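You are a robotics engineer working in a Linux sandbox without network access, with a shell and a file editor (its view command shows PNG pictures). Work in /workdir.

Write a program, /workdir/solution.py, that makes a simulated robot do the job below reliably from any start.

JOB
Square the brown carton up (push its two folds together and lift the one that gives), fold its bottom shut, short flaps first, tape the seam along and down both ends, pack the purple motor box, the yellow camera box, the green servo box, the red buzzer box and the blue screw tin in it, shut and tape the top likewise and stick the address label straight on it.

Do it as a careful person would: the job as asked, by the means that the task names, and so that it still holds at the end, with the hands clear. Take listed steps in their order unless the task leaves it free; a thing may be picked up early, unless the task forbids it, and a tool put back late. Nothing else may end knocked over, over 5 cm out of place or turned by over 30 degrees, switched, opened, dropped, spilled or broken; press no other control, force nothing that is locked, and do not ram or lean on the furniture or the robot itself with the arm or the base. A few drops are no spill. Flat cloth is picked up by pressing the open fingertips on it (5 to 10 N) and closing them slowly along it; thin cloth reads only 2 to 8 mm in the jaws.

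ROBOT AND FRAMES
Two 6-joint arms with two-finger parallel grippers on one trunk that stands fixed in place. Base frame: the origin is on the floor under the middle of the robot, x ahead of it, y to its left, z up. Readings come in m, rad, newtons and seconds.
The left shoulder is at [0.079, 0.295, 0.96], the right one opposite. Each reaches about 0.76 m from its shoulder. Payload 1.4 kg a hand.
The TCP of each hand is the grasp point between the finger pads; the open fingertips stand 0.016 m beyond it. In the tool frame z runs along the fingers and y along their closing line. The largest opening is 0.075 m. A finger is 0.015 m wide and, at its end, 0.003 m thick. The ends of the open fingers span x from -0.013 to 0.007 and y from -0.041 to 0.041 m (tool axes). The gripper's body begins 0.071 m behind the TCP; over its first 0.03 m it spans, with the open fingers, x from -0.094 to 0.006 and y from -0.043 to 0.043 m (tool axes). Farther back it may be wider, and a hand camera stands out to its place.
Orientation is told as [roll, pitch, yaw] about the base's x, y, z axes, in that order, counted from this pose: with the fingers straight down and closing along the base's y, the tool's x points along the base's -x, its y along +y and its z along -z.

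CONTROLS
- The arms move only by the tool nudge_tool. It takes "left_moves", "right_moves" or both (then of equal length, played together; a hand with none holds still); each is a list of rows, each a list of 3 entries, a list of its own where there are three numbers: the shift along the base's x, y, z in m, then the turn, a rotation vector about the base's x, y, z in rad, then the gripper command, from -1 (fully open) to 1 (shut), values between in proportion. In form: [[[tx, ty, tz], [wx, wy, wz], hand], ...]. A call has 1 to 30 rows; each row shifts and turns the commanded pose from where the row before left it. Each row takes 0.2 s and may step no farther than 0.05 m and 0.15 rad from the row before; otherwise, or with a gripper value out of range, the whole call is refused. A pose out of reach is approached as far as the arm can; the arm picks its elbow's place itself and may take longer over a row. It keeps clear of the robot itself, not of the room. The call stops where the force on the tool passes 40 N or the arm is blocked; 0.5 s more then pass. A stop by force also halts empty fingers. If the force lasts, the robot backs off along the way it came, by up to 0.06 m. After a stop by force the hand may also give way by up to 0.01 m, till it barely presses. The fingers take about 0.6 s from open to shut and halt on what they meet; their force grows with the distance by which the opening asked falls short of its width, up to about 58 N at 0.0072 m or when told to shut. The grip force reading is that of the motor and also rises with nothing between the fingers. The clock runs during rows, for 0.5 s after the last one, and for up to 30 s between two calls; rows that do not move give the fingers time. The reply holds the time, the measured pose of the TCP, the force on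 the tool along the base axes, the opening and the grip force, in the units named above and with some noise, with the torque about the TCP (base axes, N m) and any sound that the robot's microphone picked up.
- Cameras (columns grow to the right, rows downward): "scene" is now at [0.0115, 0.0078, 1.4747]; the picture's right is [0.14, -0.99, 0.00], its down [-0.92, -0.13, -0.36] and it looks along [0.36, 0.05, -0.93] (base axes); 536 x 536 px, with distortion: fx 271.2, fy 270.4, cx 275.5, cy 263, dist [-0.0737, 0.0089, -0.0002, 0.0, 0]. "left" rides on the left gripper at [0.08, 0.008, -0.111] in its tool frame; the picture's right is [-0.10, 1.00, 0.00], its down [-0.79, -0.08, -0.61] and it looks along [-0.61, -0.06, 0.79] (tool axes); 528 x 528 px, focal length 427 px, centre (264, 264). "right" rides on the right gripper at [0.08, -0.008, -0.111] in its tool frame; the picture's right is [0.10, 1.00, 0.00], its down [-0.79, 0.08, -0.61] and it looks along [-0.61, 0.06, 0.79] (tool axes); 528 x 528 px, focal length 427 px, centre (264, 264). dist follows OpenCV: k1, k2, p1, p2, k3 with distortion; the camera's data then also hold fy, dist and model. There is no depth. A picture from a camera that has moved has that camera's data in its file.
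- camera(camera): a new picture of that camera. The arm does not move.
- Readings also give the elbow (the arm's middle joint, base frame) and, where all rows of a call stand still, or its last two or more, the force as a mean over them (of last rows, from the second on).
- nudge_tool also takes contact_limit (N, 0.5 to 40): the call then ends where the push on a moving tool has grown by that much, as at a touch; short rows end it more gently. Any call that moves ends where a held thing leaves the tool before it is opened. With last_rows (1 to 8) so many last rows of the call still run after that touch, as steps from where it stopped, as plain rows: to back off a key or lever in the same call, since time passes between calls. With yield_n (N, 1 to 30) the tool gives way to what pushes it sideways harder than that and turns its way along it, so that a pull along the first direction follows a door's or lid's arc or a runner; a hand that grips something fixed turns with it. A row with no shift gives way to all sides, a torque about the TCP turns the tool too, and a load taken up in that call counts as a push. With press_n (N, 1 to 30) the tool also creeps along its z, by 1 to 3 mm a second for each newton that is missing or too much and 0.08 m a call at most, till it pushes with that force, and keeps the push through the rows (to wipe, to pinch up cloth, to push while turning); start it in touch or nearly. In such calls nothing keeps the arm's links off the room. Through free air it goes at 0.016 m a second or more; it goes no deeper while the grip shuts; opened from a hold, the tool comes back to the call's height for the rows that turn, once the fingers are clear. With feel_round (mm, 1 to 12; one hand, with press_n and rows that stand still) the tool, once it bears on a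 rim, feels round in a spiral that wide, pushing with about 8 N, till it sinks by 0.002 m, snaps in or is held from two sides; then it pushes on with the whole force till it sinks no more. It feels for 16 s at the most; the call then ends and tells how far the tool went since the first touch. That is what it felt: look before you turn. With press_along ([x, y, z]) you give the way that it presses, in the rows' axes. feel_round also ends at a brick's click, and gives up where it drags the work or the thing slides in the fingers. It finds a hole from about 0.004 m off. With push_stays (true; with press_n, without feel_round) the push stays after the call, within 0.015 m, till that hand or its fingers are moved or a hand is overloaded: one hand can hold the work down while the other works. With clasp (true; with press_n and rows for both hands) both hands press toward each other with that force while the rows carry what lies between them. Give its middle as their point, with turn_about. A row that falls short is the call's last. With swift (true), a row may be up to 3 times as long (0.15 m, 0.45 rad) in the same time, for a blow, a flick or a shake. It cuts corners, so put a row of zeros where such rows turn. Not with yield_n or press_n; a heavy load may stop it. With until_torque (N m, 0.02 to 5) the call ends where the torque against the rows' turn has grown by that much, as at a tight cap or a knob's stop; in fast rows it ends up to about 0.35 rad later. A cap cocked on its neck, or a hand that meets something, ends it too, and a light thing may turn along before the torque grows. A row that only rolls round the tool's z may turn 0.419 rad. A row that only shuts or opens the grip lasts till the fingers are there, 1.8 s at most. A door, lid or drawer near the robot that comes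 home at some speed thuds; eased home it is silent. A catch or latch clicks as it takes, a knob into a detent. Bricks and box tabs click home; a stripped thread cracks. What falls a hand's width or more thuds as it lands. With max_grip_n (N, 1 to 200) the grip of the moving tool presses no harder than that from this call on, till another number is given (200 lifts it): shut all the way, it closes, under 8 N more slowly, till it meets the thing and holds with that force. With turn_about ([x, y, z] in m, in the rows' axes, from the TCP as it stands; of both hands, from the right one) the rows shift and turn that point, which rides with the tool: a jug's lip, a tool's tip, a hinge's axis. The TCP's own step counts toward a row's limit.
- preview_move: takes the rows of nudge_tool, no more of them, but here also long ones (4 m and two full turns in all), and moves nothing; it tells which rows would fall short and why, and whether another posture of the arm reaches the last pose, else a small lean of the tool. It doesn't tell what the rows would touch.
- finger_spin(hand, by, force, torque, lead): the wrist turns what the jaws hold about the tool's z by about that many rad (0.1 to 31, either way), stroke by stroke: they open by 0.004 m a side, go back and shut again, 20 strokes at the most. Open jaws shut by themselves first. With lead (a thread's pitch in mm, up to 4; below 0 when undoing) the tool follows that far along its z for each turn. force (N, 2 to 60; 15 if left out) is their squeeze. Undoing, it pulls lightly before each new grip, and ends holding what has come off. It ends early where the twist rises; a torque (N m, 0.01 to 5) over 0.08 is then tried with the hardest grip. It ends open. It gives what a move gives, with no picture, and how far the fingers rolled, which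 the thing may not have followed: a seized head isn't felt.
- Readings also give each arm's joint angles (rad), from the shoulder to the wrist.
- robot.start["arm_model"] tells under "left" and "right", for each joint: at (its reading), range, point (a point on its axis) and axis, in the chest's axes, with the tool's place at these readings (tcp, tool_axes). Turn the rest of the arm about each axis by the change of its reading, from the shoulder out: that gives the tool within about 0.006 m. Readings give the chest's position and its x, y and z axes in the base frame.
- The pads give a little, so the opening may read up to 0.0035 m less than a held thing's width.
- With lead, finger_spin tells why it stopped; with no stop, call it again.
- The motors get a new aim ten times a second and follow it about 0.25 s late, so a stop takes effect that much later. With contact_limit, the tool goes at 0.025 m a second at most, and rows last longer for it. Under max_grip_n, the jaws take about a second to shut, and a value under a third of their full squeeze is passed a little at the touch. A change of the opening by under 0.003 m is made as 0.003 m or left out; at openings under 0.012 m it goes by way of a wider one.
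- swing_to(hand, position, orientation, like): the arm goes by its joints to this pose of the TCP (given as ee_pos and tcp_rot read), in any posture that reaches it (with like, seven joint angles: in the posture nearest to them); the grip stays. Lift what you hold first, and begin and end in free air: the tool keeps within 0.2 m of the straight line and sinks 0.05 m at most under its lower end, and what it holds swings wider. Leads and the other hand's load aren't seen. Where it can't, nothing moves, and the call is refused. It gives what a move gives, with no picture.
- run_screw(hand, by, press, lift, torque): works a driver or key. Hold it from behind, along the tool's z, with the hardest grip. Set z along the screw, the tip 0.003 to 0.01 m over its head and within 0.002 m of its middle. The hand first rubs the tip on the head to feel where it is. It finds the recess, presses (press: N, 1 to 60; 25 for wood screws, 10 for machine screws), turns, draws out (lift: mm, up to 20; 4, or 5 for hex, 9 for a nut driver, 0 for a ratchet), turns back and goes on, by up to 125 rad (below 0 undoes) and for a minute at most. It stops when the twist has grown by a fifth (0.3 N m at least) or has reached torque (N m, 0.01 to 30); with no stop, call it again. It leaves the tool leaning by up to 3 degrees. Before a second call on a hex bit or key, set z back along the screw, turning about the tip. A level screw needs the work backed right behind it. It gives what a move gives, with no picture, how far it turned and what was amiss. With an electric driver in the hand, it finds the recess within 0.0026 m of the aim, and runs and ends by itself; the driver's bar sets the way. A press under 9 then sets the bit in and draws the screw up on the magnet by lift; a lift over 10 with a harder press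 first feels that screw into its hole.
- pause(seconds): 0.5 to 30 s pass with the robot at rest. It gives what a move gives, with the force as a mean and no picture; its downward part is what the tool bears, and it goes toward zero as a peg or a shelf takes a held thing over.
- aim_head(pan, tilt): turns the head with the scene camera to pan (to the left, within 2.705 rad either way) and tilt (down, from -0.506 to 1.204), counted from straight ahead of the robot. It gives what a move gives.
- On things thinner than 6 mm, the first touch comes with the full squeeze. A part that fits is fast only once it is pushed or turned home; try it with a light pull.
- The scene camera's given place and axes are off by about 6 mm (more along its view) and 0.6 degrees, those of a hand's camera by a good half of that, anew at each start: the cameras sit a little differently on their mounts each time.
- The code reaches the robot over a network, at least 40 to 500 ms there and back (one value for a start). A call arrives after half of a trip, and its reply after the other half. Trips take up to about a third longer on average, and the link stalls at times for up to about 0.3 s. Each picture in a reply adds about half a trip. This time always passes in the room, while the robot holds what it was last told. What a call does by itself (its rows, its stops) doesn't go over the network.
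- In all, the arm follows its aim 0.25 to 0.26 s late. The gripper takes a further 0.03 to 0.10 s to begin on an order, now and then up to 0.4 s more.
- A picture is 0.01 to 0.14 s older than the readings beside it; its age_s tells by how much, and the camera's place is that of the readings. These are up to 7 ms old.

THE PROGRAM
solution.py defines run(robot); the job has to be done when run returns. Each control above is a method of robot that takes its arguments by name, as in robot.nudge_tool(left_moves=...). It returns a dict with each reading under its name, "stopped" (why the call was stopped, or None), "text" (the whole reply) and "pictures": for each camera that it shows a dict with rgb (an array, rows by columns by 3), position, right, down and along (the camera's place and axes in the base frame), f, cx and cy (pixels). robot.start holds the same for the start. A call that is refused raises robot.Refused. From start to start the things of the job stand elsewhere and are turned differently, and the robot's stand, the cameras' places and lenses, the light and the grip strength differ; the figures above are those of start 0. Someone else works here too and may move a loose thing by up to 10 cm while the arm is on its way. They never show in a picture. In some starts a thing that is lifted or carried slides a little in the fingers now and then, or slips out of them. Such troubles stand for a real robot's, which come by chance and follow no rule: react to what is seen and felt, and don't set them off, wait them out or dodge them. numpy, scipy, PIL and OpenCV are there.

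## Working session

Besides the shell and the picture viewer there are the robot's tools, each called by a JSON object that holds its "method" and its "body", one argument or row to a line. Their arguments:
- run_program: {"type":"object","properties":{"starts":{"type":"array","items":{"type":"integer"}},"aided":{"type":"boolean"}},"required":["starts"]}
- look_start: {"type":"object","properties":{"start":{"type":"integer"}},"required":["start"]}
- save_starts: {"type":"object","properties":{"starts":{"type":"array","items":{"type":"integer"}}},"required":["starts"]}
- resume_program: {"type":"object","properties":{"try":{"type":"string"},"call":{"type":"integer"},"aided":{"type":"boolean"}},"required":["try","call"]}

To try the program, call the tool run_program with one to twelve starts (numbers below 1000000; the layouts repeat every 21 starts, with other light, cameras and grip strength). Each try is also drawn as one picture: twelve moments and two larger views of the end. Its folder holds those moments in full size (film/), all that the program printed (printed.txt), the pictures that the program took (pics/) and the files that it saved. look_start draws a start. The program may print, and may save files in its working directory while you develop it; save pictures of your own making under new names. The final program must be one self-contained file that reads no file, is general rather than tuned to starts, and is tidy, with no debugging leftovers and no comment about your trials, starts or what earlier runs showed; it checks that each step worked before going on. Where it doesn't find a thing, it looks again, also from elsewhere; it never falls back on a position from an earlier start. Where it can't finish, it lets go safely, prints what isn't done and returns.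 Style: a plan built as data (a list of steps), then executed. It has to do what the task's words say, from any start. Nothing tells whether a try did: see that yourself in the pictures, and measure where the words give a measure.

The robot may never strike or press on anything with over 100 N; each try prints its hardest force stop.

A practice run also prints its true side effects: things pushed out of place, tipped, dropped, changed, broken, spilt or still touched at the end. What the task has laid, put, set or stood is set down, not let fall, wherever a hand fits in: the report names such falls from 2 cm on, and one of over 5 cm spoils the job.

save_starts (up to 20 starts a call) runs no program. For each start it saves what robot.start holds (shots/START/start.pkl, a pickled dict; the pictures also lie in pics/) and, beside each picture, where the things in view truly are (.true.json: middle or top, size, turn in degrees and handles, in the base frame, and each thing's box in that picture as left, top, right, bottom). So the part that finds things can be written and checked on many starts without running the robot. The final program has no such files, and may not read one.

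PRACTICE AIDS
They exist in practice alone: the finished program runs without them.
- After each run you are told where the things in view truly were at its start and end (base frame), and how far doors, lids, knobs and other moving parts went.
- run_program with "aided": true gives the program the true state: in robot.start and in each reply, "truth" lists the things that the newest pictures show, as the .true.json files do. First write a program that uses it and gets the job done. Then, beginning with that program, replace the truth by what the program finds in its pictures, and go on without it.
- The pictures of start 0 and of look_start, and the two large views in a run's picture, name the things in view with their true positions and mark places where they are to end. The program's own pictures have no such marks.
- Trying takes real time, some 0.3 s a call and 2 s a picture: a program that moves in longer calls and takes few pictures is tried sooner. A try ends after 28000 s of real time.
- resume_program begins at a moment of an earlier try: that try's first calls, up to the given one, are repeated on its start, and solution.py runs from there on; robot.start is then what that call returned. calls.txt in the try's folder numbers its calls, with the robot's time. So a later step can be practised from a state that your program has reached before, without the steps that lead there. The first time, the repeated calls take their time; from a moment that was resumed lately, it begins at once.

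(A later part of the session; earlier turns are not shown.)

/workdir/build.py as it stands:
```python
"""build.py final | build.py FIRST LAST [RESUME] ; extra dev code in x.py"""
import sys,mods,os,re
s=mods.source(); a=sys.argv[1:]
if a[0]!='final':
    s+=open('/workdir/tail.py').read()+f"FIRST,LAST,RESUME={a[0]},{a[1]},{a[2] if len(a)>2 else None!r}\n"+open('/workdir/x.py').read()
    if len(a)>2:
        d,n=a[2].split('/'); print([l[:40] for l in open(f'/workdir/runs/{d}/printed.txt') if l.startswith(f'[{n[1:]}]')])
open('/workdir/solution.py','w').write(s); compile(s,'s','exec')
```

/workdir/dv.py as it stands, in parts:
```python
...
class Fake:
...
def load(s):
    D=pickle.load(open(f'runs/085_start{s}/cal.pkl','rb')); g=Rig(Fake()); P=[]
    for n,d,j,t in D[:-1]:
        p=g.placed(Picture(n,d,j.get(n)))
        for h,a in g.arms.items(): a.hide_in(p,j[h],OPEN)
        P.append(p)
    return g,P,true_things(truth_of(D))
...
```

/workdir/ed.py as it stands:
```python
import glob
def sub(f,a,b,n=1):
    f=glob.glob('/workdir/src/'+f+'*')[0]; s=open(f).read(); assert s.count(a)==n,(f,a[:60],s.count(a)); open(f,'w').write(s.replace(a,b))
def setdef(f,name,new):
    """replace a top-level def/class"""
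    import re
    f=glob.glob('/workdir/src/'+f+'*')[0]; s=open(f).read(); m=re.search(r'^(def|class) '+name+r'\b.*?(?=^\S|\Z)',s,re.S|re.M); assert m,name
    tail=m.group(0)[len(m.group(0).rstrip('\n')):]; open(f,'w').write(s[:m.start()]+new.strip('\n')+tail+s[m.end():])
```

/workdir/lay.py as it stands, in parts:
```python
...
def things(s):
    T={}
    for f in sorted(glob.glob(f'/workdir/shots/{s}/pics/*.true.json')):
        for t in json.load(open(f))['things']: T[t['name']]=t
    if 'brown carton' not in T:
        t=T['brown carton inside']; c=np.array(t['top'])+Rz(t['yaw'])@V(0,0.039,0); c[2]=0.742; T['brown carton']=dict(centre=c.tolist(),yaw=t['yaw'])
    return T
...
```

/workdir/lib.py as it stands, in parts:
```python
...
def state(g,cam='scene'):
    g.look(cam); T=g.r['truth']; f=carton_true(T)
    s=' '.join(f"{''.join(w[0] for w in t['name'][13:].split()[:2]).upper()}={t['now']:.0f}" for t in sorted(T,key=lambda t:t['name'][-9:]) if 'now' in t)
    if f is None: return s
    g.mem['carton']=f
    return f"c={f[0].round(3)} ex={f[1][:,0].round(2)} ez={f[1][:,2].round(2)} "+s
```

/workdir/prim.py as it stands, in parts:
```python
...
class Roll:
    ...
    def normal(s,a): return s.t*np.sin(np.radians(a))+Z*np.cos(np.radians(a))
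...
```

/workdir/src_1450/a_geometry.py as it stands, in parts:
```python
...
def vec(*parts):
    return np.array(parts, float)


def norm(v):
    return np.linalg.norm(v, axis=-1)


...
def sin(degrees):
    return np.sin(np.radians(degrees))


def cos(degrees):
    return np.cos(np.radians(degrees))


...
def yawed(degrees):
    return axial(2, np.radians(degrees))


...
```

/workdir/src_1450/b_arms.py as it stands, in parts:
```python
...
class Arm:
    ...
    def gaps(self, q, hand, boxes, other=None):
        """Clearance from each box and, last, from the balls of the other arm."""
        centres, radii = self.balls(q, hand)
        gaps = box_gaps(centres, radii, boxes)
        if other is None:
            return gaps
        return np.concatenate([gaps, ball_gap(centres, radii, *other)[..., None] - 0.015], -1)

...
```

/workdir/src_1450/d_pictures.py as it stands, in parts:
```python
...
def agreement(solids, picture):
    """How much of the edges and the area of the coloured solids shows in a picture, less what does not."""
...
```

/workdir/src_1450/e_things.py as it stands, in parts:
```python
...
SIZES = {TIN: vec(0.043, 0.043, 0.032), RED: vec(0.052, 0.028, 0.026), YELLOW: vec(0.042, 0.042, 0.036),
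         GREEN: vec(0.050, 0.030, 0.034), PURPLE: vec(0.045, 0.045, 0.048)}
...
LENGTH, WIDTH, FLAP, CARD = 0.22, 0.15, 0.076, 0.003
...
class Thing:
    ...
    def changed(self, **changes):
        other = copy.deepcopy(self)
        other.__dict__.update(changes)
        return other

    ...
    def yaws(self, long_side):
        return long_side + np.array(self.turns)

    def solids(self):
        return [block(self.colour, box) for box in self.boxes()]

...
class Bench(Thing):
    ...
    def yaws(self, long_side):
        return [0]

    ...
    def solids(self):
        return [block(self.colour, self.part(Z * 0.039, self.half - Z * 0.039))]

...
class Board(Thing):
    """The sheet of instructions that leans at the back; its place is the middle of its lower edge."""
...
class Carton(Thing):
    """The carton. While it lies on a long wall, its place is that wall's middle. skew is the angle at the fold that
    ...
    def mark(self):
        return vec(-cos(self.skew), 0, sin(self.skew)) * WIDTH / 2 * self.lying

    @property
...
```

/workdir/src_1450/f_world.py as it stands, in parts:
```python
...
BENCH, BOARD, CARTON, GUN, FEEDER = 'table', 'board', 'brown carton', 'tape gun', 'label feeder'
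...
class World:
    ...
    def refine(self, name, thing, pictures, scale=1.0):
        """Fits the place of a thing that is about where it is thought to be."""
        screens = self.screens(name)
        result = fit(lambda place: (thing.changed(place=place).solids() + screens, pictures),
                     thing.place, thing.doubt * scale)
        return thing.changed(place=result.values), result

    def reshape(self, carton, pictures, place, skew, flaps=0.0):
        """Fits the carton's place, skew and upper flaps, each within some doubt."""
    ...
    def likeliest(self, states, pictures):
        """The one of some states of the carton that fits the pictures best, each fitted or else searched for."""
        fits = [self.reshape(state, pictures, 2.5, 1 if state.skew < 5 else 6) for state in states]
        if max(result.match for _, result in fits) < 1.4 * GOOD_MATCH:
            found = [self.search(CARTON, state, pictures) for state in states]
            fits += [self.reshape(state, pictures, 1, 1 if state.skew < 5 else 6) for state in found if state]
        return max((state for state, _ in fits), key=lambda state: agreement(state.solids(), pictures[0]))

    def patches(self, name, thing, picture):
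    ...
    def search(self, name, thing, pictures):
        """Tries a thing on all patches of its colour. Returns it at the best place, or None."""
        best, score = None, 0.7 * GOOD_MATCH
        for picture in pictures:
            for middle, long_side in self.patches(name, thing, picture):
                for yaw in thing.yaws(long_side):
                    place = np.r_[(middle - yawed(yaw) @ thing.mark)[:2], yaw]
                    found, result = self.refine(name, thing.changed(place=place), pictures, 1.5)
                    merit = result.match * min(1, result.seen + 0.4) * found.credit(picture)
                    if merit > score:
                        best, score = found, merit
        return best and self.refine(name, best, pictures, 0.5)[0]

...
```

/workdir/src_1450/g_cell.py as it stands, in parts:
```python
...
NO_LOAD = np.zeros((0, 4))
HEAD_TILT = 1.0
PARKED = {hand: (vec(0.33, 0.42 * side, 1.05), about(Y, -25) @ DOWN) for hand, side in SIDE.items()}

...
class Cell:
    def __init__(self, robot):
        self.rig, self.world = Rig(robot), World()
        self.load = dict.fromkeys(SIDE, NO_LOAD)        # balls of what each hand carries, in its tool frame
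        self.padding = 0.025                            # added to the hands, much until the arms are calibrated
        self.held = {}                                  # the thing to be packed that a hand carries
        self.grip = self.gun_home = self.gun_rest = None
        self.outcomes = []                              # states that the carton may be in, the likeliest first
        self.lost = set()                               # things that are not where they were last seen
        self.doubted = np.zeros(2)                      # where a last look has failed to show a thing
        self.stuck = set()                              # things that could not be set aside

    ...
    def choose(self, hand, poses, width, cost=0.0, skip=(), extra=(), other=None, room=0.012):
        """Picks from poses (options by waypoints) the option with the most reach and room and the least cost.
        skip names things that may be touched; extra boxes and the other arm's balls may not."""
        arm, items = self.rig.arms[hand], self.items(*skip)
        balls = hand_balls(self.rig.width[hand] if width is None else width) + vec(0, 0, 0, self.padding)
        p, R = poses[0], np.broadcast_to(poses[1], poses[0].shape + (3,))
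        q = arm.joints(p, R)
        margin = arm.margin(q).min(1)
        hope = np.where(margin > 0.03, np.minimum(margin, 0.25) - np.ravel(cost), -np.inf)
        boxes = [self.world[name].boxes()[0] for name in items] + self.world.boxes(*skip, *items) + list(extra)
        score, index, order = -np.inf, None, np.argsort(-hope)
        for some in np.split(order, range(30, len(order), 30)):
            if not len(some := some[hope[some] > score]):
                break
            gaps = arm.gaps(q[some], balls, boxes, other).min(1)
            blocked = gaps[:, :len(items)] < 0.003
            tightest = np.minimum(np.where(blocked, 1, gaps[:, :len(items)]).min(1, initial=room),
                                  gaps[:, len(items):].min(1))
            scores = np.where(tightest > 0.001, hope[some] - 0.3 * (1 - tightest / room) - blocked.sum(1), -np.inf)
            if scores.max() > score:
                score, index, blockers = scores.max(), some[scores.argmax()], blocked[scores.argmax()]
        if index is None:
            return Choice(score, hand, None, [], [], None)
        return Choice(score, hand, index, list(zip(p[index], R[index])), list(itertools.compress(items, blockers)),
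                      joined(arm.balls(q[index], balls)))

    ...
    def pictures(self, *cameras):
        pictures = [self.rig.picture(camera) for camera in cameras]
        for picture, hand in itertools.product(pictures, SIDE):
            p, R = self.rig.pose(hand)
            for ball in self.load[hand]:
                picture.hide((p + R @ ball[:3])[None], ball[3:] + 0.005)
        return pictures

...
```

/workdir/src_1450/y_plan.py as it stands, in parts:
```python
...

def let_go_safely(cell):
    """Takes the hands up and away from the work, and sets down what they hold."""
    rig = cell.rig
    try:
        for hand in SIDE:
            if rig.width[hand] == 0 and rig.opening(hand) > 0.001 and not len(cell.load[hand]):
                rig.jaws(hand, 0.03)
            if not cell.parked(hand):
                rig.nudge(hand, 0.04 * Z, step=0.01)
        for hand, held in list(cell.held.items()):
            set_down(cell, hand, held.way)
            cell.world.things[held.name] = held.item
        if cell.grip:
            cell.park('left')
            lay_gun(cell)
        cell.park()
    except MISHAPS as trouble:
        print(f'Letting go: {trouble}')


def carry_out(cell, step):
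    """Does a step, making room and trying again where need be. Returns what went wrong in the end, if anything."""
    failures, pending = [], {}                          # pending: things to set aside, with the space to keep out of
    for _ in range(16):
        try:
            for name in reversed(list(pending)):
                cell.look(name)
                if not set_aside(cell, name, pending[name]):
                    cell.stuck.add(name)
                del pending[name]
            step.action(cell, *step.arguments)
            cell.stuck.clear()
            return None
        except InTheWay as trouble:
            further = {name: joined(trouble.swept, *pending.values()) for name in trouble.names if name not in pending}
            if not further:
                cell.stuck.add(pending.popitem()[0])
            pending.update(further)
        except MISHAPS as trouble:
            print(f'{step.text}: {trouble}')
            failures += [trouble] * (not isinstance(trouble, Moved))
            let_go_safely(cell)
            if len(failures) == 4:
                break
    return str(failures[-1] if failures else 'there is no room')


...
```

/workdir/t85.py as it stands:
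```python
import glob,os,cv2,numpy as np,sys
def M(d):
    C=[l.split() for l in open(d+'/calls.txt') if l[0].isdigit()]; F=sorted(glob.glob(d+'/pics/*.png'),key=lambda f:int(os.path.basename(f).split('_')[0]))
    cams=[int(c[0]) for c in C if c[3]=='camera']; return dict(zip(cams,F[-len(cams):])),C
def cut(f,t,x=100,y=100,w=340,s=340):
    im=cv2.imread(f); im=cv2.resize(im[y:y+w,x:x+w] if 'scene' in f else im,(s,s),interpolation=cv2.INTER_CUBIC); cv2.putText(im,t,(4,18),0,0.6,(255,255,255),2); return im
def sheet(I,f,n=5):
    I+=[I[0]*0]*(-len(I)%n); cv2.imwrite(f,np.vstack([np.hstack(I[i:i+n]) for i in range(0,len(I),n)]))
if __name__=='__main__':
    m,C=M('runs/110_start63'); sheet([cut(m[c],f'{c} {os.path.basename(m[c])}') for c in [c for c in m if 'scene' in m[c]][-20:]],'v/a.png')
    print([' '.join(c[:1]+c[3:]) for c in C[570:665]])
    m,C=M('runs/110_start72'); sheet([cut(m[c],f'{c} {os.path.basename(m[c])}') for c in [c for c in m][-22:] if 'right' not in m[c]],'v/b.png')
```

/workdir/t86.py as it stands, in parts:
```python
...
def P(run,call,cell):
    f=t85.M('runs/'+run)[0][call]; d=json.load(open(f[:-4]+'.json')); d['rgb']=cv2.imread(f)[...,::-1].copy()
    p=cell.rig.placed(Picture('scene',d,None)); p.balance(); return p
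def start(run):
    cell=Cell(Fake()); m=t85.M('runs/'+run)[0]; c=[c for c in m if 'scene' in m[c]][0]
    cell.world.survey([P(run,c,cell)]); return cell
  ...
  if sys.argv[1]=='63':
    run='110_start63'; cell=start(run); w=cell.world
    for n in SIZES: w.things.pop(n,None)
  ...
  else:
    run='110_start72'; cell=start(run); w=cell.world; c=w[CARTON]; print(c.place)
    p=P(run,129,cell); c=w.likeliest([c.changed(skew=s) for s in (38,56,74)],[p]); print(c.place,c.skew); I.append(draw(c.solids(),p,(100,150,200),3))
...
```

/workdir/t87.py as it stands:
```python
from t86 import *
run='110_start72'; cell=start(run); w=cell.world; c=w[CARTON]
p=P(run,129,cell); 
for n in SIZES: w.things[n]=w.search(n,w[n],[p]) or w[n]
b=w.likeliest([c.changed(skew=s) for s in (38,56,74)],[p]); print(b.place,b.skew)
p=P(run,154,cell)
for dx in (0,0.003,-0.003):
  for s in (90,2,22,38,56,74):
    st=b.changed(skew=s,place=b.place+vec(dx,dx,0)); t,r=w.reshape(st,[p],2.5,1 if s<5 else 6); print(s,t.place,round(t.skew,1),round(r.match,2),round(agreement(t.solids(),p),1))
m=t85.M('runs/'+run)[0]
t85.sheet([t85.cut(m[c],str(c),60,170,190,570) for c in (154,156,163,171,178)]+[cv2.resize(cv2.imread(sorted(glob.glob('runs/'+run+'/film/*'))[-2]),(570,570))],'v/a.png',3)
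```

View /workdir/v/a.png

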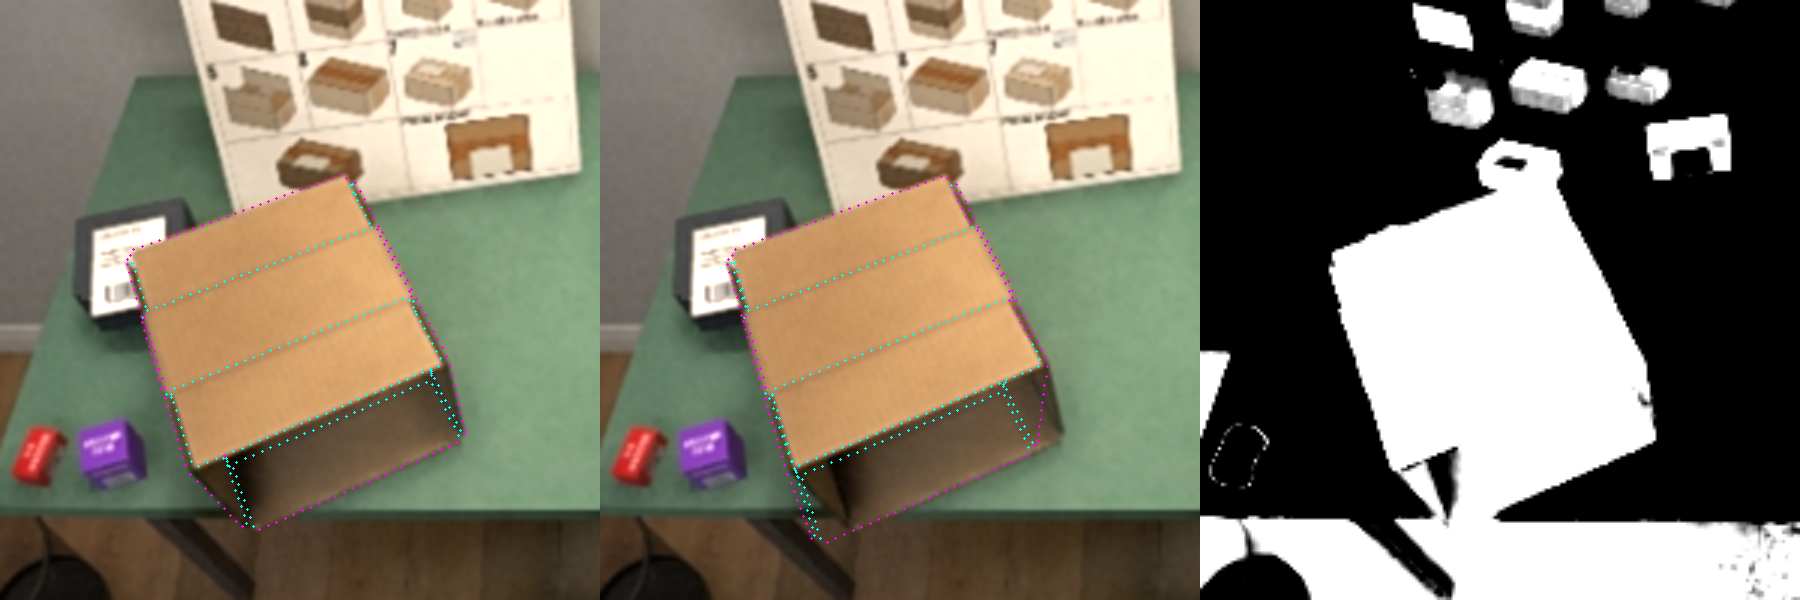

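```bash
cd /workdir; cat > e15.py <<'E'
from ed import *
sub('f','''        """The one of some states of the carton that fits the pictures best, each fitted or else searched for."""
''','''        """The one of some states of the carton that fits the pictures best, each fitted or else searched for. Of two
        that fit about equally well, the one that has moved less is taken."""
''')
sub('f','''        return max((state for state, _ in fits), key=lambda state: agreement(state.solids(), pictures[0]))
''','''
        def merit(fitted):
            shift = min(norm(fitted.place[:2] - state.place[:2]) for state in states)
            return agreement(fitted.solids(), pictures[0]) - 400 * min(shift, 0.03)

        return max((fitted for fitted, _ in fits), key=merit)
''')
sub('e','''        return vec(-cos(self.skew), 0, sin(self.skew)) * WIDTH / 2 * self.lying
''','''        if self.lying:
            return vec(-cos(self.skew), 0, sin(self.skew)) * WIDTH / 2
        return Z * np.diff(cos(self.flaps).max(1)) * FLAP / 2
''')
sub('f','''                for yaw in thing.yaws(long_side):
                    place = np.r_[(middle - yawed(yaw) @ thing.mark)[:2], yaw]
                    found, result = self.refine(name, thing.changed(place=place), pictures, 1.5)
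''','''                for yaw, scale in itertools.product(thing.yaws(long_side), (1.5, 3)[:1 + (name == CARTON)]):
                    place = np.r_[(middle - yawed(yaw) @ thing.mark)[:2], yaw]
                    found, result = self.refine(name, thing.changed(place=place), pictures, scale)
''')
sub('g','''        self.held = {}  ''','''        self.berth = BERTH                              # kept from the loose things, more after a collision
        self.held = {}  ''')
sub('g','''HEAD_TILT = 1.0
''','''HEAD_TILT, BERTH = 1.0, 0.003
''')
sub('g','blocked = gaps[:, :len(items)] < 0.003','blocked = gaps[:, :len(items)] < self.berth')
sub('y','''    for _ in range(16):
''','''    cell.berth = BERTH
    for _ in range(20):
''')
sub('y','''            let_go_safely(cell)
            if len(failures) == 4:''','''            cell.berth += 0.005 * ('force' in str(trouble))
            let_go_safely(cell)
            if len(failures) == 6:''')
E
cp -r src src_1545pre; python e15.py; grep -n "mark" src/*.py | grep -v marks; cat > t89.py <<'E'
from t86 import *
run='110_start63'; cell=start(run); w=cell.world
for n in SIZES: w.things.pop(n,None)
p=P(run,620,cell); w.things[GUN]=w.search(GUN,w[GUN],[p]); rng=np.random.default_rng(int(sys.argv[1])); bad=0; t0=time.time()
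for call in (637,656,658,661,675,693):
  for fl in ([52,83,52,83],[0,83,0,83]):
    cell.rig.head_mount=rng.normal(0,1,6)*vec(3,3,4,5,5,5)/1000; p=P(run,call,cell)
    c=Carton().changed(lying=False,skew=88,flaps=np.array([[90.0]*4,fl]),place=vec(.45,0,155+rng.normal(0,4))); w.things[CARTON]=c
    f=w.search(CARTON,c,[p]); m=f and round(w.reshape(f,[p],2,3,4)[1].match,2); ok=f is not None and norm(f.place[:2]-(.413,-.114))<0.015; bad+=not ok
    if not ok: print(call,fl,f and f.place,m)
print('bad',bad,time.time()-t0)
E
for i in 1 2 3; do python t89.py $i > a$i.txt 2>&1 & done; python t87.py > a4.txt 2>&1; wait; cat a1.txt a2.txt a3.txt; grep -n "def tape_seam" -A45 src/k_*.py
```

```text
src/e_things.py:27:    above as a patch of its colour and area around its mark; turns are the yaws worth trying on such a patch."""
src/e_things.py:29:    height, mark, turns = 0.0, np.zeros(3), (0, 90)
src/e_things.py:70:    colour, area, height, mark, doubt = 'table', 0.45, -0.04, Z * 0.04, vec(0.015, 0.015, 1)
src/e_things.py:95:    colour, area, mark, doubt = 'white', 0.09, vec(0.07, 0, 0.13), vec(0.02, 0.02, 5)
src/e_things.py:117:        self.height, self.mark, self.area = self.size[2] / 2, Z * self.size[2] / 4, 1.3 * self.size[0] * self.size[1]
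src/e_things.py:152:    colour, area, height, mark, turns = 'tape', 0.008, 0.029, ROLL + Z * 0.01, range(0, 360, 24)
src/e_things.py:185:    def mark(self):
src/e_things.py:199:        return (p + R @ self.mark, R @ about(X, 90)) if self.lying else (p, R)
src/f_world.py:70:        step, z = 0.004, TABLE + thing.height + thing.mark[2]
src/f_world.py:91:                    place = np.r_[(middle - yawed(yaw) @ thing.mark)[:2], yaw]
656 [0, 83, 0, 83] [ 0.3579 -0.1346 76.9501] 0.29
bad 1 40.990885496139526
661 [0, 83, 0, 83] [  0.4049  -0.1289 167.6538] 0.44
693 [0, 83, 0, 83] [ 0.3991 -0.1478 74.525 ] 0.28
bad 2 39.533355474472046
675 [0, 83, 0, 83] [  0.4239  -0.1273 168.5292] 0.41
bad 1 40.860339403152466
356:def tape_seam(cell):
357-    for attempt in range(3):
358-        cell.look(CARTON)
359-        if min(cell.carton.tape_shares(cell.see_carton(0.5, 0, 6))) > 0.7:
360-            cell.carton.flaps[1] = 90
361-            return
362-        require(attempt < 2, 'the tape does not cover the seam and its ends')
363-        if cell.see_flap_pair().min() < AJAR:
364-            slide_to(cell, TAPING_SPOT, 3)
365-            fold_long_flaps(cell)
366-        lay_gun_crosswise(cell)
367-        take_gun(cell, TAPING_GRIPS)
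368-        run_tape(cell)
369-        cell.park('left')
370-        lay_gun(cell)
```

```bash
cd /workdir; cat > t90.py <<'E'
from t86 import *
if sys.argv[1]=='a':
    run='110_start72'; cell=start(run); w=cell.world; c=w[CARTON]
    p=P(run,129,cell); b=w.likeliest([c.changed(skew=s) for s in (38,56,74)],[p]); rng=np.random.default_rng(0)
    for k in range(6):
        cell.rig.head_mount=rng.normal(0,1,6)*vec(2,2,3,3,3,3)/1000; p=P(run,154,cell); w.things[CARTON]=b
        t=w.likeliest([b.changed(skew=s) for s in (90,2,22,38,56,74)],[p]); u=w.refine(CARTON,t,[p])[0]; u=w.reshape(u,[p],2,8)[0]; u=w.likeliest([u],[p]); u=w.reshape(u,[p],2,8)[0]; print(t.place,round(t.skew,1),round(u.skew,1))
else:
    R=sorted(glob.glob('runs/110_start*'))+sorted(glob.glob('runs/109_start*'))
    for run in R[int(sys.argv[1])::3]:
        try: run=run[5:]; cell=Cell(Fake()); m=t85.M('runs/'+run)[0]; p=P(run,[c for c in m if 'scene' in m[c]][0],cell)
        except Exception as e: continue
        w=cell.world
        for n,t in ((BENCH,Bench()),(BOARD,Board()),(CARTON,Carton())): w.things[n]=w.search(n,t,[p])
        print(run,w[CARTON].place.round(3))
E
python t90.py a > a4.txt 2>&1 & for i in 0 1 2; do python t90.py $i > a$i.txt 2>&1 & done; wait; cat a4.txt; cat a0.txt a1.txt a2.txt | sort > new.txt
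mv src src_new; cp -r src_1450 src; for i in 0 1 2; do python t90.py $i > a$i.txt 2>&1 & done; wait; rm -r src; mv src_new src; cat a0.txt a1.txt a2.txt | sort | paste - new.txt
```

```text
[  0.4473   0.2168 116.5166] 92.0 92.2
[  0.4408   0.2149 116.5206] 92.0 92.0
[  0.4444   0.2234 116.6732] 91.8 91.8
[  0.448    0.2175 116.5499] 92.0 92.0
[  0.4437   0.2158 116.5385] 91.9 91.9
[  0.4486   0.2181 116.4782] 92.0 92.1
109_start43 [ 0.518  0.157 90.017]	109_start43 [ 0.518  0.144 90.246]
109_start53 [  0.469   0.066 114.062]	109_start53 [  0.469   0.066 114.062]
109_start55 [  0.448   0.067 179.137]	109_start55 [  0.448   0.067 179.133]
109_start56 [ 0.53   0.209 91.835]	109_start56 [ 0.53   0.209 91.835]
109_start60 [ 0.462  0.09  89.504]	109_start60 [ 0.462  0.09  89.505]
109_start71 [ 0.469  0.03  89.811]	109_start71 [ 0.469  0.03  89.811]
109_start73 [ 0.502  0.037 91.991]	109_start73 [ 0.502  0.037 91.991]
110_start63 [ 0.485  0.117 95.575]	110_start63 [ 0.485  0.117 95.575]
110_start65 [ 0.509  0.138 81.052]	110_start65 [ 0.509  0.138 81.06 ]
110_start66 [ 0.548  0.084 75.854]	110_start66 [ 0.548  0.084 75.846]
110_start68 [  0.511   0.151 107.067]	110_start68 [  0.511   0.151 107.067]
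110_start69 [ 0.528  0.116 74.534]	110_start69 [ 0.528  0.116 74.534]
110_start72 [  0.444   0.206 114.131]	110_start72 [  0.444   0.206 114.131]
110_start79 [ 0.487  0.065 91.799]	110_start79 [ 0.487  0.065 91.799]
110_start80 [ 0.493  0.084 96.24 ]	110_start80 [ 0.493  0.084 96.237]
110_start82 [ 0.39   0.016 98.346]	110_start82 [ 0.39   0.016 98.344]
110_start83 [ 0.508  0.087 90.879]	110_start83 [ 0.508  0.087 90.878]
```

```bash
cd /workdir; (python dry.py 9 > a0.txt 2>&1 & python dry.py 0 > a1.txt 2>&1 & python dry.py 14 > a2.txt 2>&1 & python endf.py 110 > a3.txt 2>&1; wait); tail -5 a0.txt a1.txt a2.txt a3.txt | cut -c1-300; python build.py final; diff final_1450.py solution.py; awk 'length>120' solution.py | wc -l
```

```text
1007c1007,1009
<         return vec(-cos(self.skew), 0, sin(self.skew)) * WIDTH / 2 * self.lying
---
>         if self.lying:
>             return vec(-cos(self.skew), 0, sin(self.skew)) * WIDTH / 2
>         return Z * np.diff(cos(self.flaps).max(1)) * FLAP / 2
1121c1123,1124
<         """The one of some states of the carton that fits the pictures best, each fitted or else searched for."""
---
>         """The one of some states of the carton that fits the pictures best, each fitted or else searched for. Of two
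>         that fit about equally well, the one that has moved less is taken."""
1126c1129,1134
<         return max((state for state, _ in fits), key=lambda state: agreement(state.solids(), pictures[0]))
---
> 
>         def merit(fitted):
>             shift = min(norm(fitted.place[:2] - state.place[:2]) for state in states)
>             return agreement(fitted.solids(), pictures[0]) - 400 * min(shift, 0.03)
> 
>         return max((fitted for fitted, _ in fits), key=merit)
1150c1158
<                 for yaw in thing.yaws(long_side):
---
>                 for yaw, scale in itertools.product(thing.yaws(long_side), (1.5, 3)[:1 + (name == CARTON)]):
1152c1160
<                     found, result = self.refine(name, thing.changed(place=place), pictures, 1.5)
---
>                     found, result = self.refine(name, thing.changed(place=place), pictures, scale)
1218c1226
< HEAD_TILT = 1.0
---
> HEAD_TILT, BERTH = 1.0, 0.003
1247a1256
>         self.berth = BERTH                              # kept from the loose things, more after a collision
1290c1299
<             blocked = gaps[:, :len(items)] < 0.003
---
>             blocked = gaps[:, :len(items)] < self.berth
2958c2967,2968
<     for _ in range(16):
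---
>     cell.berth = BERTH
>     for _ in range(20):
2975a2986
>             cell.berth += 0.005 * ('force' in str(trouble))
2977c2988
<             if len(failures) == 4:
---
>             if len(failures) == 6:
0
tail: option used in invalid context -- 5
```

```bash
cd /workdir; for f in a0 a1 a2 a3; do tail -n 4 $f.txt | cut -c1-250; done; python - <<'E'
import json,glob
for s in (1,22,43,1009):
    for f in glob.glob(f'/workdir/shots/{s}/pics/*scene*.true.json'):
        d=json.load(open(f)); d=d if isinstance(d,list) else d.get('things',d)
        print(s,[ (t['name'],t.get('centre'),t.get('yaw')) for t in d if t['name']=='brown carton'])
E
```

```text
9 1127s/38s [1] plan_opening:l m0.78 s0.24, plan_opening:r m0.38 s0.38, aside blue 0.07, aside green 0.12, aside yellow 0.05, aside yellow 0.28, push_carton:l m0.89 s0.03, push 0.48,0.09,86, plan_opening:l m0.53 s0.19, plan_opening:r m0.73 s0.56 [2] 
0 1128s/41s [1] plan_opening:l m0.55 s0.15, plan_opening:r m0.86 s0.31, aside blue 0.07, aside green 0.24, aside yellow 0.16, push_carton:l m0.98 s-0.08, push 0.48,0.04,86, plan_opening:l m0.73 s0.19, plan_opening:r m0.58 s0.58 [2] tip_over:l m0.34 s
14 1118s/34s [1] plan_opening:l m0.61 s0.27, plan_opening:r m0.63 s0.49, aside blue 0.08, aside yellow 0.08, aside purple 0.17, push_carton:l m0.85 s-0.13, push 0.52,0.08,91, plan_opening:l m0.78 s0.19, plan_opening:r m0.15 s0.47 [2] tip_over:l m0.27
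  File "/workdir/endf.py", line 8, in <module>
    pz=[int(c[0]) for c in C if c[3]=='pause' and 21<T[int(c[0])]-T[int(c[0])-1]<25][-1]
       ~~~~~~~~~~~~~~~~~~~~~~~~~~~~~~~~~~~~~~~~~~~~~~~~~~~~~~~~~~~~~~~~~~~~~~~~~~~~~^^^^
IndexError: list index out of range
1 [('brown carton', [0.515, 0.135, 0.742], -90.0)]
1009 [('brown carton', [0.515, 0.135, 0.742], -90.0)]
```

View /workdir/v/a.png

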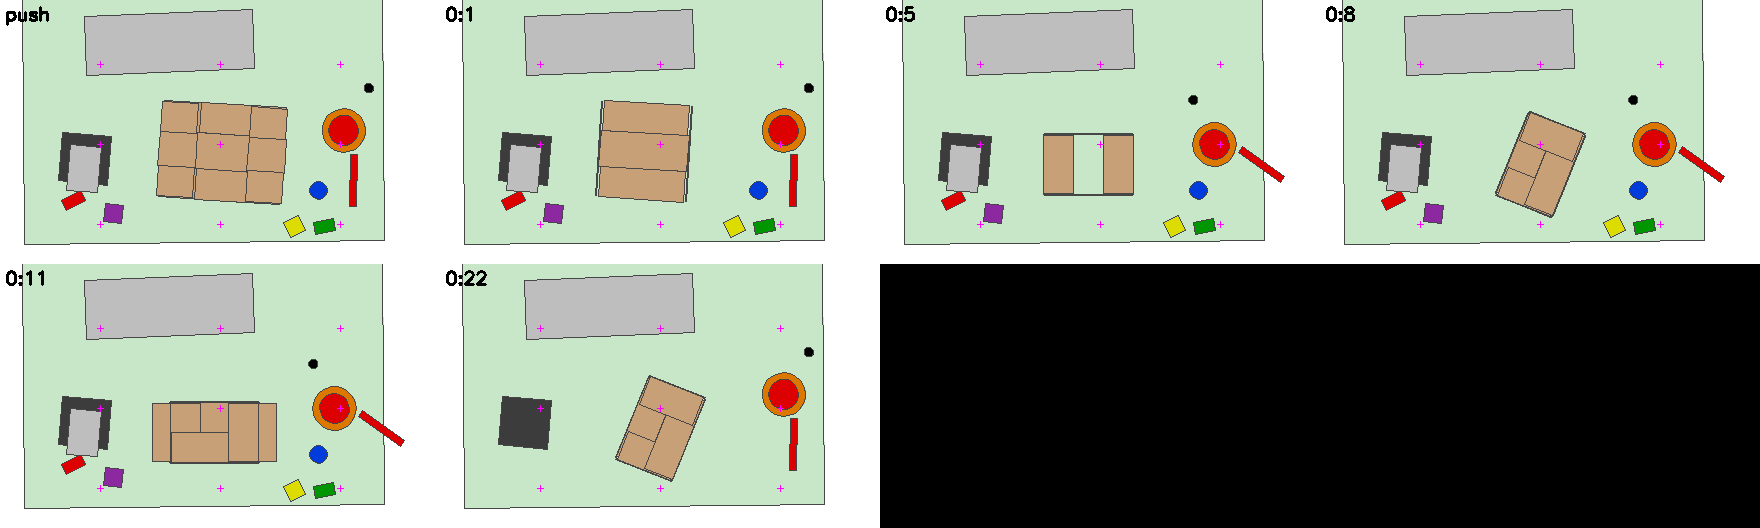

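```bash
cd /workdir; grep -c -i -E "stopped|traceback" a0.txt a1.txt a2.txt; python -m pyflakes solution.py 2>&1 | head -3; python -c "import solution"; cp solution.py final_1545.py; cp -r src src_1545
```

```text
a0.txt:0
a1.txt:0
a2.txt:0
python3.13: No module named pyflakes
```

{"method": "run_program", "body": {
  "starts": [84,93,88,91,138,78]
}}

```text
start 84: the program ran to its end; ended at 1433 s after 833 calls; force stops 0; side effects: none; picture: runs/111_start84/film.png
truly, at the start (base frame, m): brown carton middle [0.474, 0.125, 0.742], turned -84.0 degrees; purple motor box middle [0.327, 0.268, 0.764], turned 173.0 degrees; brown carton inside top [0.435, 0.121, 0.818], turned -84.0 degrees; yellow camera box middle [0.305, -0.027, 0.758], turned -64.0 degrees; green servo box middle [0.518, -0.181, 0.757], turned -82.0 degrees; red buzzer box middle [0.36, 0.368, 0.753], turned 116.0 degrees; blue screw tin middle [0.39, -0.179, 0.756], turned 145.0 degrees; address label middle [0.439, 0.341, 0.815], turned -95.0 degrees; brown carton back bottom flap middle [0.406, -0.033, 0.751], turned to 0.0 degrees (shut 90.0, open 0.0); brown carton right bottom flap middle [0.413, -0.068, 0.744], turned to -0.0 degrees (shut 90.0, open 0.0); brown carton left bottom flap middle [0.391, 0.151, 0.748], turned to 0.0 degrees (shut 90.0, open 0.0); label feeder middle [0.465, 0.338, 0.777], turned -95.0 degrees; brown carton front bottom flap middle [0.391, 0.116, 0.742], turned to 0.0 degrees (shut 90.0, open 0.0); brown carton back wall middle [0.489, -0.025, 0.751], turned to 178.0 degrees (shut 90.0, open 0.0); brown carton left wall middle [0.47, 0.159, 0.748], turned to 2.0 degrees (shut 90.0, open 0.0); brown carton left top flap middle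 [0.55, 0.168, 0.748], turned to 0.0 degrees (shut 90.0, open 0.0)
truly, at the end (base frame, m): brown carton middle [0.417, -0.072, 0.787], turned 158.0 degrees; address label middle [0.457, 0.032, 0.835], turned -111.0 degrees; label feeder middle [0.465, 0.338, 0.777], turned -95.0 degrees; red tape gun middle [0.498, -0.314, 0.769], turned -1.0 degrees
truly, parts that move: brown carton back bottom flap turns from 90 (shut) to 0 (open) degrees: 0 at the start, -17.7 to 90.4 on the way, 90 at the end; brown carton right bottom flap turns from 90 (shut) to 0 (open) degrees: -0 at the start, -0 to 172 on the way, 89.7 at the end; brown carton left bottom flap turns from 90 (shut) to 0 (open) degrees: 0 at the start, -1.1 to 172 on the way, 89.7 at the end; brown carton front bottom flap turns from 90 (shut) to 0 (open) degrees: 0 at the start, -0.3 to 90.4 on the way, 90 at the end; brown carton back wall turns from 90 (shut) to 0 (open) degrees: 178 at the start, 45 to 178 on the way, 90.5 at the end; brown carton left wall turns from 90 (shut) to 0 (open) degrees: 2 at the start, 2 to 135 on the way, 89.5 at the end; brown carton left top flap turns from 90 (shut) to 0 (open) degrees: 0 at the start, -62.1 to 138.6 on the way, 89.7 at the end; brown carton front top flap turns from 90 (shut) to 0 (open) degrees: 0 at the start, -0.6 to 90.3 on the way, 89.7 at the end
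The carton is packed, taped and labelled.

start 93: the program ran to its end; ended at 1519 s after 785 calls; force stops 0; side effects: none; picture: runs/111_start93/film.png
truly, at the start (base frame, m): brown carton middle [0.435, 0.204, 0.742], turned -66.0 degrees; purple motor box middle [0.419, 0.386, 0.764], turned -52.0 degrees; brown carton inside top [0.399, 0.188, 0.818], turned -66.0 degrees; yellow camera box middle [0.61, -0.128, 0.758], turned 23.0 degrees; green servo box middle [0.35, -0.064, 0.757], turned 24.0 degrees; red buzzer box middle [0.353, 0.484, 0.753], turned 173.0 degrees; blue screw tin middle [0.511, -0.141, 0.756], turned -111.0 degrees; address label middle [0.546, 0.415, 0.815], turned -75.0 degrees; red tape gun middle [0.546, -0.264, 0.769], turned 3.0 degrees; brown carton left bottom flap middle [0.348, 0.203, 0.748], turned to 0.0 degrees (shut 90.0, open 0.0)
truly, at the end (base frame, m): brown carton middle [0.399, -0.064, 0.787], turned 157.0 degrees; address label middle [0.449, 0.037, 0.835], turned -113.0 degrees; label feeder middle [0.571, 0.422, 0.777], turned -75.0 degrees; red tape gun middle [0.548, -0.265, 0.769], turned 3.0 degrees; brown carton right top flap middle [0.36, 0.035, 0.829], turned to 89.7 degrees (shut 90.0, open 0.0)
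truly, parts that move: brown carton left bottom flap turns from 90 (shut) to 0 (open) degrees: 0 at the start, -0.6 to 172 on the way, 89.7 at the end; brown carton left wall turns from 90 (shut) to 0 (open) degrees: 2 at the start, 2 to 134.6 on the way, 89.6 at the end; brown carton left top flap turns from 90 (shut) to 0 (open) degrees: 0 at the start, -63.8 to 140.4 on the way, 89.7 at the end; brown carton front bottom flap turns from 90 (shut) to 0 (open) degrees: 0 at the start, -0.1 to 90.4 on the way, 90 at the end; brown carton front top flap turns from 90 (shut) to 0 (open) degrees: 0 at the start, -0.9 to 90.3 on the way, 89.9 at the end; brown carton back bottom flap turns from 90 (shut) to 0 (open) degrees: 0 at the start, -16.9 to 90.4 on the way, 90 at the end; brown carton back wall turns from 90 (shut) to 0 (open) degrees: 178 at the start, 45.4 to 178 on the way, 90.4 at the end; brown carton right wall turns from 90 (shut) to 0 (open) degrees: 2 at the start, 2 to 134.6 on the way, 89.6 at the end
square the carton up: the blue screw tin is not where it was
The carton is packed, taped and labelled.

start 88: the program ran to its end; ended at 1593 s after 758 calls; force stops 0; side effects: none; picture: runs/111_start88/film.png
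truly, at the start (base frame, m): brown carton middle [0.453, 0.122, 0.742], turned -90.0 degrees; purple motor box middle [0.457, 0.342, 0.764], turned 11.0 degrees; brown carton inside top [0.414, 0.122, 0.818], turned -90.0 degrees; yellow camera box middle [0.638, -0.199, 0.758], turned -35.0 degrees; green servo box middle [0.503, -0.2, 0.757], turned -158.0 degrees; red buzzer box middle [0.374, 0.324, 0.753], turned 97.0 degrees; blue screw tin middle [0.631, -0.108, 0.756], turned -2.0 degrees; address label middle [0.608, 0.371, 0.815], turned -114.0 degrees; red tape gun middle [0.534, -0.318, 0.769], turned 3.0 degrees
truly, at the end (base frame, m): brown carton middle [0.457, -0.07, 0.787], turned 156.0 degrees; purple motor box middle [0.471, -0.037, 0.767], turned -107.0 degrees; brown carton inside top [0.488, 0.0, 0.748], turned 156.0 degrees; yellow camera box middle [0.526, 0.025, 0.764], turned 157.0 degrees; green servo box middle [0.477, 0.035, 0.763], turned 69.0 degrees; red buzzer box middle [0.556, -0.024, 0.76], turned 67.0 degrees; address label middle [0.608, 0.371, 0.815], turned -114.0 degrees; label feeder middle [0.632, 0.36, 0.777], turned -114.0 degrees; brown carton front top flap middle [0.47, -0.042, 0.856], turned to 53.0 degrees (shut 90.0, open 0.0)
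truly, parts that move: brown carton left bottom flap turns from 90 (shut) to 0 (open) degrees: 0 at the start, -1.3 to 172 on the way, 89.7 at the end; brown carton left wall turns from 90 (shut) to 0 (open) degrees: 2 at the start, 2 to 135 on the way, 89.8 at the end; brown carton front bottom flap turns from 90 (shut) to 0 (open) degrees: 0 at the start, -1.7 to 90.4 on the way, 90 at the end; brown carton left top flap turns from 90 (shut) to 0 (open) degrees: 0 at the start, -63.3 to 136.5 on the way, 87.3 at the end; brown carton front top flap turns from 90 (shut) to 0 (open) degrees: 0 at the start, -0.2 to 90.3 on the way, 53 at the end; brown carton back wall turns from 90 (shut) to 0 (open) degrees: 178 at the start, 45 to 178 on the way, 90.2 at the end; brown carton back top flap turns from 90 (shut) to 0 (open) degrees: 0 at the start, 0 to 90.3 on the way, 53 at the end; brown carton back bottom flap turns from 90 (shut) to 0 (open) degrees: 0 at the start, -17.1 to 90.4 on the way, 90 at the end
tape the top: the tape gun slipped out of the fingers
Letting go: a move was cut short, out of reach
tape the top: the tape gun is nowhere to be seen
tape the top: the tape gun is nowhere to be seen
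tape the top: the tape gun is nowhere to be seen
tape the top: the tape gun is nowhere to be seen
tape the top: the tape gun is nowhere to be seen
Stopped, because the tape gun is nowhere to be seen. Not done: tape the top; stick the label on; put the tape gun back; take the hands clear

start 91: the program ran to its end; ended at 1623 s after 818 calls; force stops 0; side effects: none; picture: runs/111_start91/film.png
truly, at the start (base frame, m): purple motor box middle [0.495, 0.318, 0.764], turned -114.0 degrees; brown carton inside top [0.515, 0.149, 0.818], turned -107.0 degrees; yellow camera box middle [0.535, -0.198, 0.758], turned 83.0 degrees; green servo box middle [0.419, -0.129, 0.757], turned -23.0 degrees; red buzzer box middle [0.475, 0.447, 0.753], turned 17.0 degrees; blue screw tin middle [0.673, -0.146, 0.756], turned -75.0 degrees; address label middle [0.593, 0.375, 0.815], turned -99.0 degrees; red tape gun middle [0.58, -0.314, 0.769], turned 2.0 degrees
truly, at the end (base frame, m): brown carton middle [0.443, -0.062, 0.787], turned 157.0 degrees; address label middle [0.491, 0.038, 0.836], turned -113.0 degrees; label feeder middle [0.619, 0.371, 0.777], turned -99.0 degrees; red tape gun middle [0.586, -0.313, 0.769], turned 2.0 degrees
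truly, parts that move: brown carton left bottom flap turns from 90 (shut) to 0 (open) degrees: 0 at the start, 0 to 172 on the way, 89.7 at the end; brown carton front bottom flap turns from 90 (shut) to 0 (open) degrees: 0 at the start, -0.1 to 90.4 on the way, 90 at the end; brown carton left wall turns from 90 (shut) to 0 (open) degrees: 2 at the start, 2 to 134.3 on the way, 89.8 at the end; brown carton left top flap turns from 90 (shut) to 0 (open) degrees: 0 at the start, -62.7 to 136.6 on the way, 89.7 at the end; brown carton front top flap turns from 90 (shut) to 0 (open) degrees: 0 at the start, -3 to 90.3 on the way, 89.3 at the end; brown carton back bottom flap turns from 90 (shut) to 0 (open) degrees: 0 at the start, -10.1 to 90.4 on the way, 90 at the end; brown carton back wall turns from 90 (shut) to 0 (open) degrees: 178 at the start, 45.7 to 178 on the way, 90.2 at the end; brown carton right wall turns from 90 (shut) to 0 (open) degrees: 2 at the start, 2 to 134.3 on the way, 89.8 at the end
The carton is packed, taped and labelled.

start 138: the program ran to its end; ended at 1882 s after 903 calls; force stops 0; side effects: none; picture: runs/111_start138/film.png
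truly, at the start (base frame, m): purple motor box middle [0.356, 0.278, 0.764], turned -124.0 degrees; brown carton inside top [0.487, 0.09, 0.818], turned -106.0 degrees; yellow camera box middle [0.52, -0.235, 0.758], turned 94.0 degrees; green servo box middle [0.432, -0.234, 0.757], turned -44.0 degrees; red buzzer box middle [0.446, 0.289, 0.753], turned 76.0 degrees; blue screw tin middle [0.642, -0.186, 0.756], turned -22.0 degrees; address label middle [0.551, 0.281, 0.815], turned -85.0 degrees; brown carton left bottom flap middle [0.457, 0.135, 0.748], turned to 0.0 degrees (shut 90.0, open 0.0); brown carton front bottom flap middle [0.444, 0.102, 0.742], turned to 0.0 degrees (shut 90.0, open 0.0); brown carton left wall middle [0.534, 0.113, 0.748], turned to 2.0 degrees (shut 90.0, open 0.0); label feeder middle [0.577, 0.283, 0.777], turned -85.0 degrees; brown carton back bottom flap middle [0.404, -0.043, 0.751], turned to 0.0 degrees (shut 90.0, open 0.0); red tape gun middle [0.525, -0.348, 0.769], turned 3.0 degrees; brown carton left top flap middle [0.611, 0.092, 0.748], turned to 0.0 degrees (shut 90.0, open 0.0); brown carton back wall middle [0.485, -0.065, 0.751], turned to 178.0 degrees (shut 90.0, open 0.0); brown carton front top flap middle [0.606, 0.057, 0.742], turned to 0.0 degrees (shut 90.0, open 0.0)
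truly, at the end (base frame, m): brown carton middle [0.416, -0.067, 0.787], turned 158.0 degrees; address label middle [0.46, 0.035, 0.835], turned -112.0 degrees; red tape gun middle [0.528, -0.35, 0.769], turned 3.0 degrees; label feeder middle [0.577, 0.283, 0.777], turned -85.0 degrees
truly, parts that move: brown carton left bottom flap turns from 90 (shut) to 0 (open) degrees: 0 at the start, -1.1 to 172 on the way, 89.7 at the end; brown carton front bottom flap turns from 90 (shut) to 0 (open) degrees: 0 at the start, -0.8 to 90.5 on the way, 90 at the end; brown carton left wall turns from 90 (shut) to 0 (open) degrees: 2 at the start, 2 to 135 on the way, 89.5 at the end; brown carton back bottom flap turns from 90 (shut) to 0 (open) degrees: 0 at the start, -17.6 to 90.5 on the way, 90 at the end; brown carton left top flap turns from 90 (shut) to 0 (open) degrees: 0 at the start, -61.5 to 140.1 on the way, 89.8 at the end; brown carton back wall turns from 90 (shut) to 0 (open) degrees: 178 at the start, 45 to 178 on the way, 90.5 at the end; brown carton front top flap turns from 90 (shut) to 0 (open) degrees: 0 at the start, -1.1 to 90.1 on the way, 89.7 at the end; brown carton right wall turns from 90 (shut) to 0 (open) degrees: 2 at the start, 2 to 135 on the way, 89.5 at the end
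tape the bottom: the tape does not stick to the far wall
The carton is packed, taped and labelled.

start 78: the program ran to its end; ended at 1390 s after 838 calls; force stops 1, the hardest at 40 N; side effects: none; picture: runs/111_start78/film.png
truly, at the start (base frame, m): brown carton middle [0.462, 0.116, 0.742], turned -99.0 degrees; purple motor box middle [0.362, 0.415, 0.764], turned -114.0 degrees; brown carton inside top [0.423, 0.122, 0.818], turned -99.0 degrees; yellow camera box middle [0.45, -0.195, 0.758], turned -102.0 degrees; green servo box middle [0.354, -0.178, 0.757], turned -127.0 degrees; red buzzer box middle [0.383, 0.304, 0.753], turned -80.0 degrees; blue screw tin middle [0.655, -0.151, 0.756], turned 81.0 degrees; address label middle [0.501, 0.329, 0.815], turned -80.0 degrees; brown carton left bottom flap middle [0.389, 0.163, 0.748], turned to 0.0 degrees (shut 90.0, open 0.0); brown carton front bottom flap middle [0.379, 0.129, 0.742], turned to 0.0 degrees (shut 90.0, open 0.0); brown carton left wall middle [0.468, 0.15, 0.748], turned to 2.0 degrees (shut 90.0, open 0.0); label feeder middle [0.527, 0.333, 0.777], turned -80.0 degrees; brown carton left top flap middle [0.547, 0.137, 0.748], turned to 0.0 degrees (shut 90.0, open 0.0); brown carton back bottom flap middle [0.355, -0.019, 0.751], turned to 0.0 degrees (shut 90.0, open 0.0); red tape gun middle [0.538, -0.309, 0.769], turned 2.0 degrees; brown carton front top flap middle [0.545, 0.102, 0.742], turned to 0.0 degrees (shut 90.0, open 0.0)
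truly, at the end (base frame, m): brown carton middle [0.414, -0.063, 0.787], turned 157.0 degrees; address label middle [0.46, 0.036, 0.836], turned -113.0 degrees; label feeder middle [0.527, 0.333, 0.777], turned -80.0 degrees; red tape gun middle [0.538, -0.31, 0.769], turned 2.0 degrees; brown carton right top flap middle [0.375, 0.037, 0.829], turned to 89.6 degrees (shut 90.0, open 0.0)
truly, parts that move: brown carton left bottom flap turns from 90 (shut) to 0 (open) degrees: 0 at the start, -1.1 to 172 on the way, 89.7 at the end; brown carton front bottom flap turns from 90 (shut) to 0 (open) degrees: 0 at the start, -0.1 to 90.4 on the way, 90 at the end; brown carton left wall turns from 90 (shut) to 0 (open) degrees: 2 at the start, 2 to 135 on the way, 89.6 at the end; brown carton left top flap turns from 90 (shut) to 0 (open) degrees: 0 at the start, -62 to 136.6 on the way, 89.6 at the end; brown carton back bottom flap turns from 90 (shut) to 0 (open) degrees: 0 at the start, -17.2 to 90.4 on the way, 90 at the end; brown carton front top flap turns from 90 (shut) to 0 (open) degrees: 0 at the start, -0.8 to 90.3 on the way, 88.8 at the end; brown carton back wall turns from 90 (shut) to 0 (open) degrees: 178 at the start, 45 to 178 on the way, 90.4 at the end; brown carton right wall turns from 90 (shut) to 0 (open) degrees: 2 at the start, 2 to 135 on the way, 89.6 at the end
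tape the bottom: the tape does not stick to the far wall
The carton is packed, taped and labelled.
```

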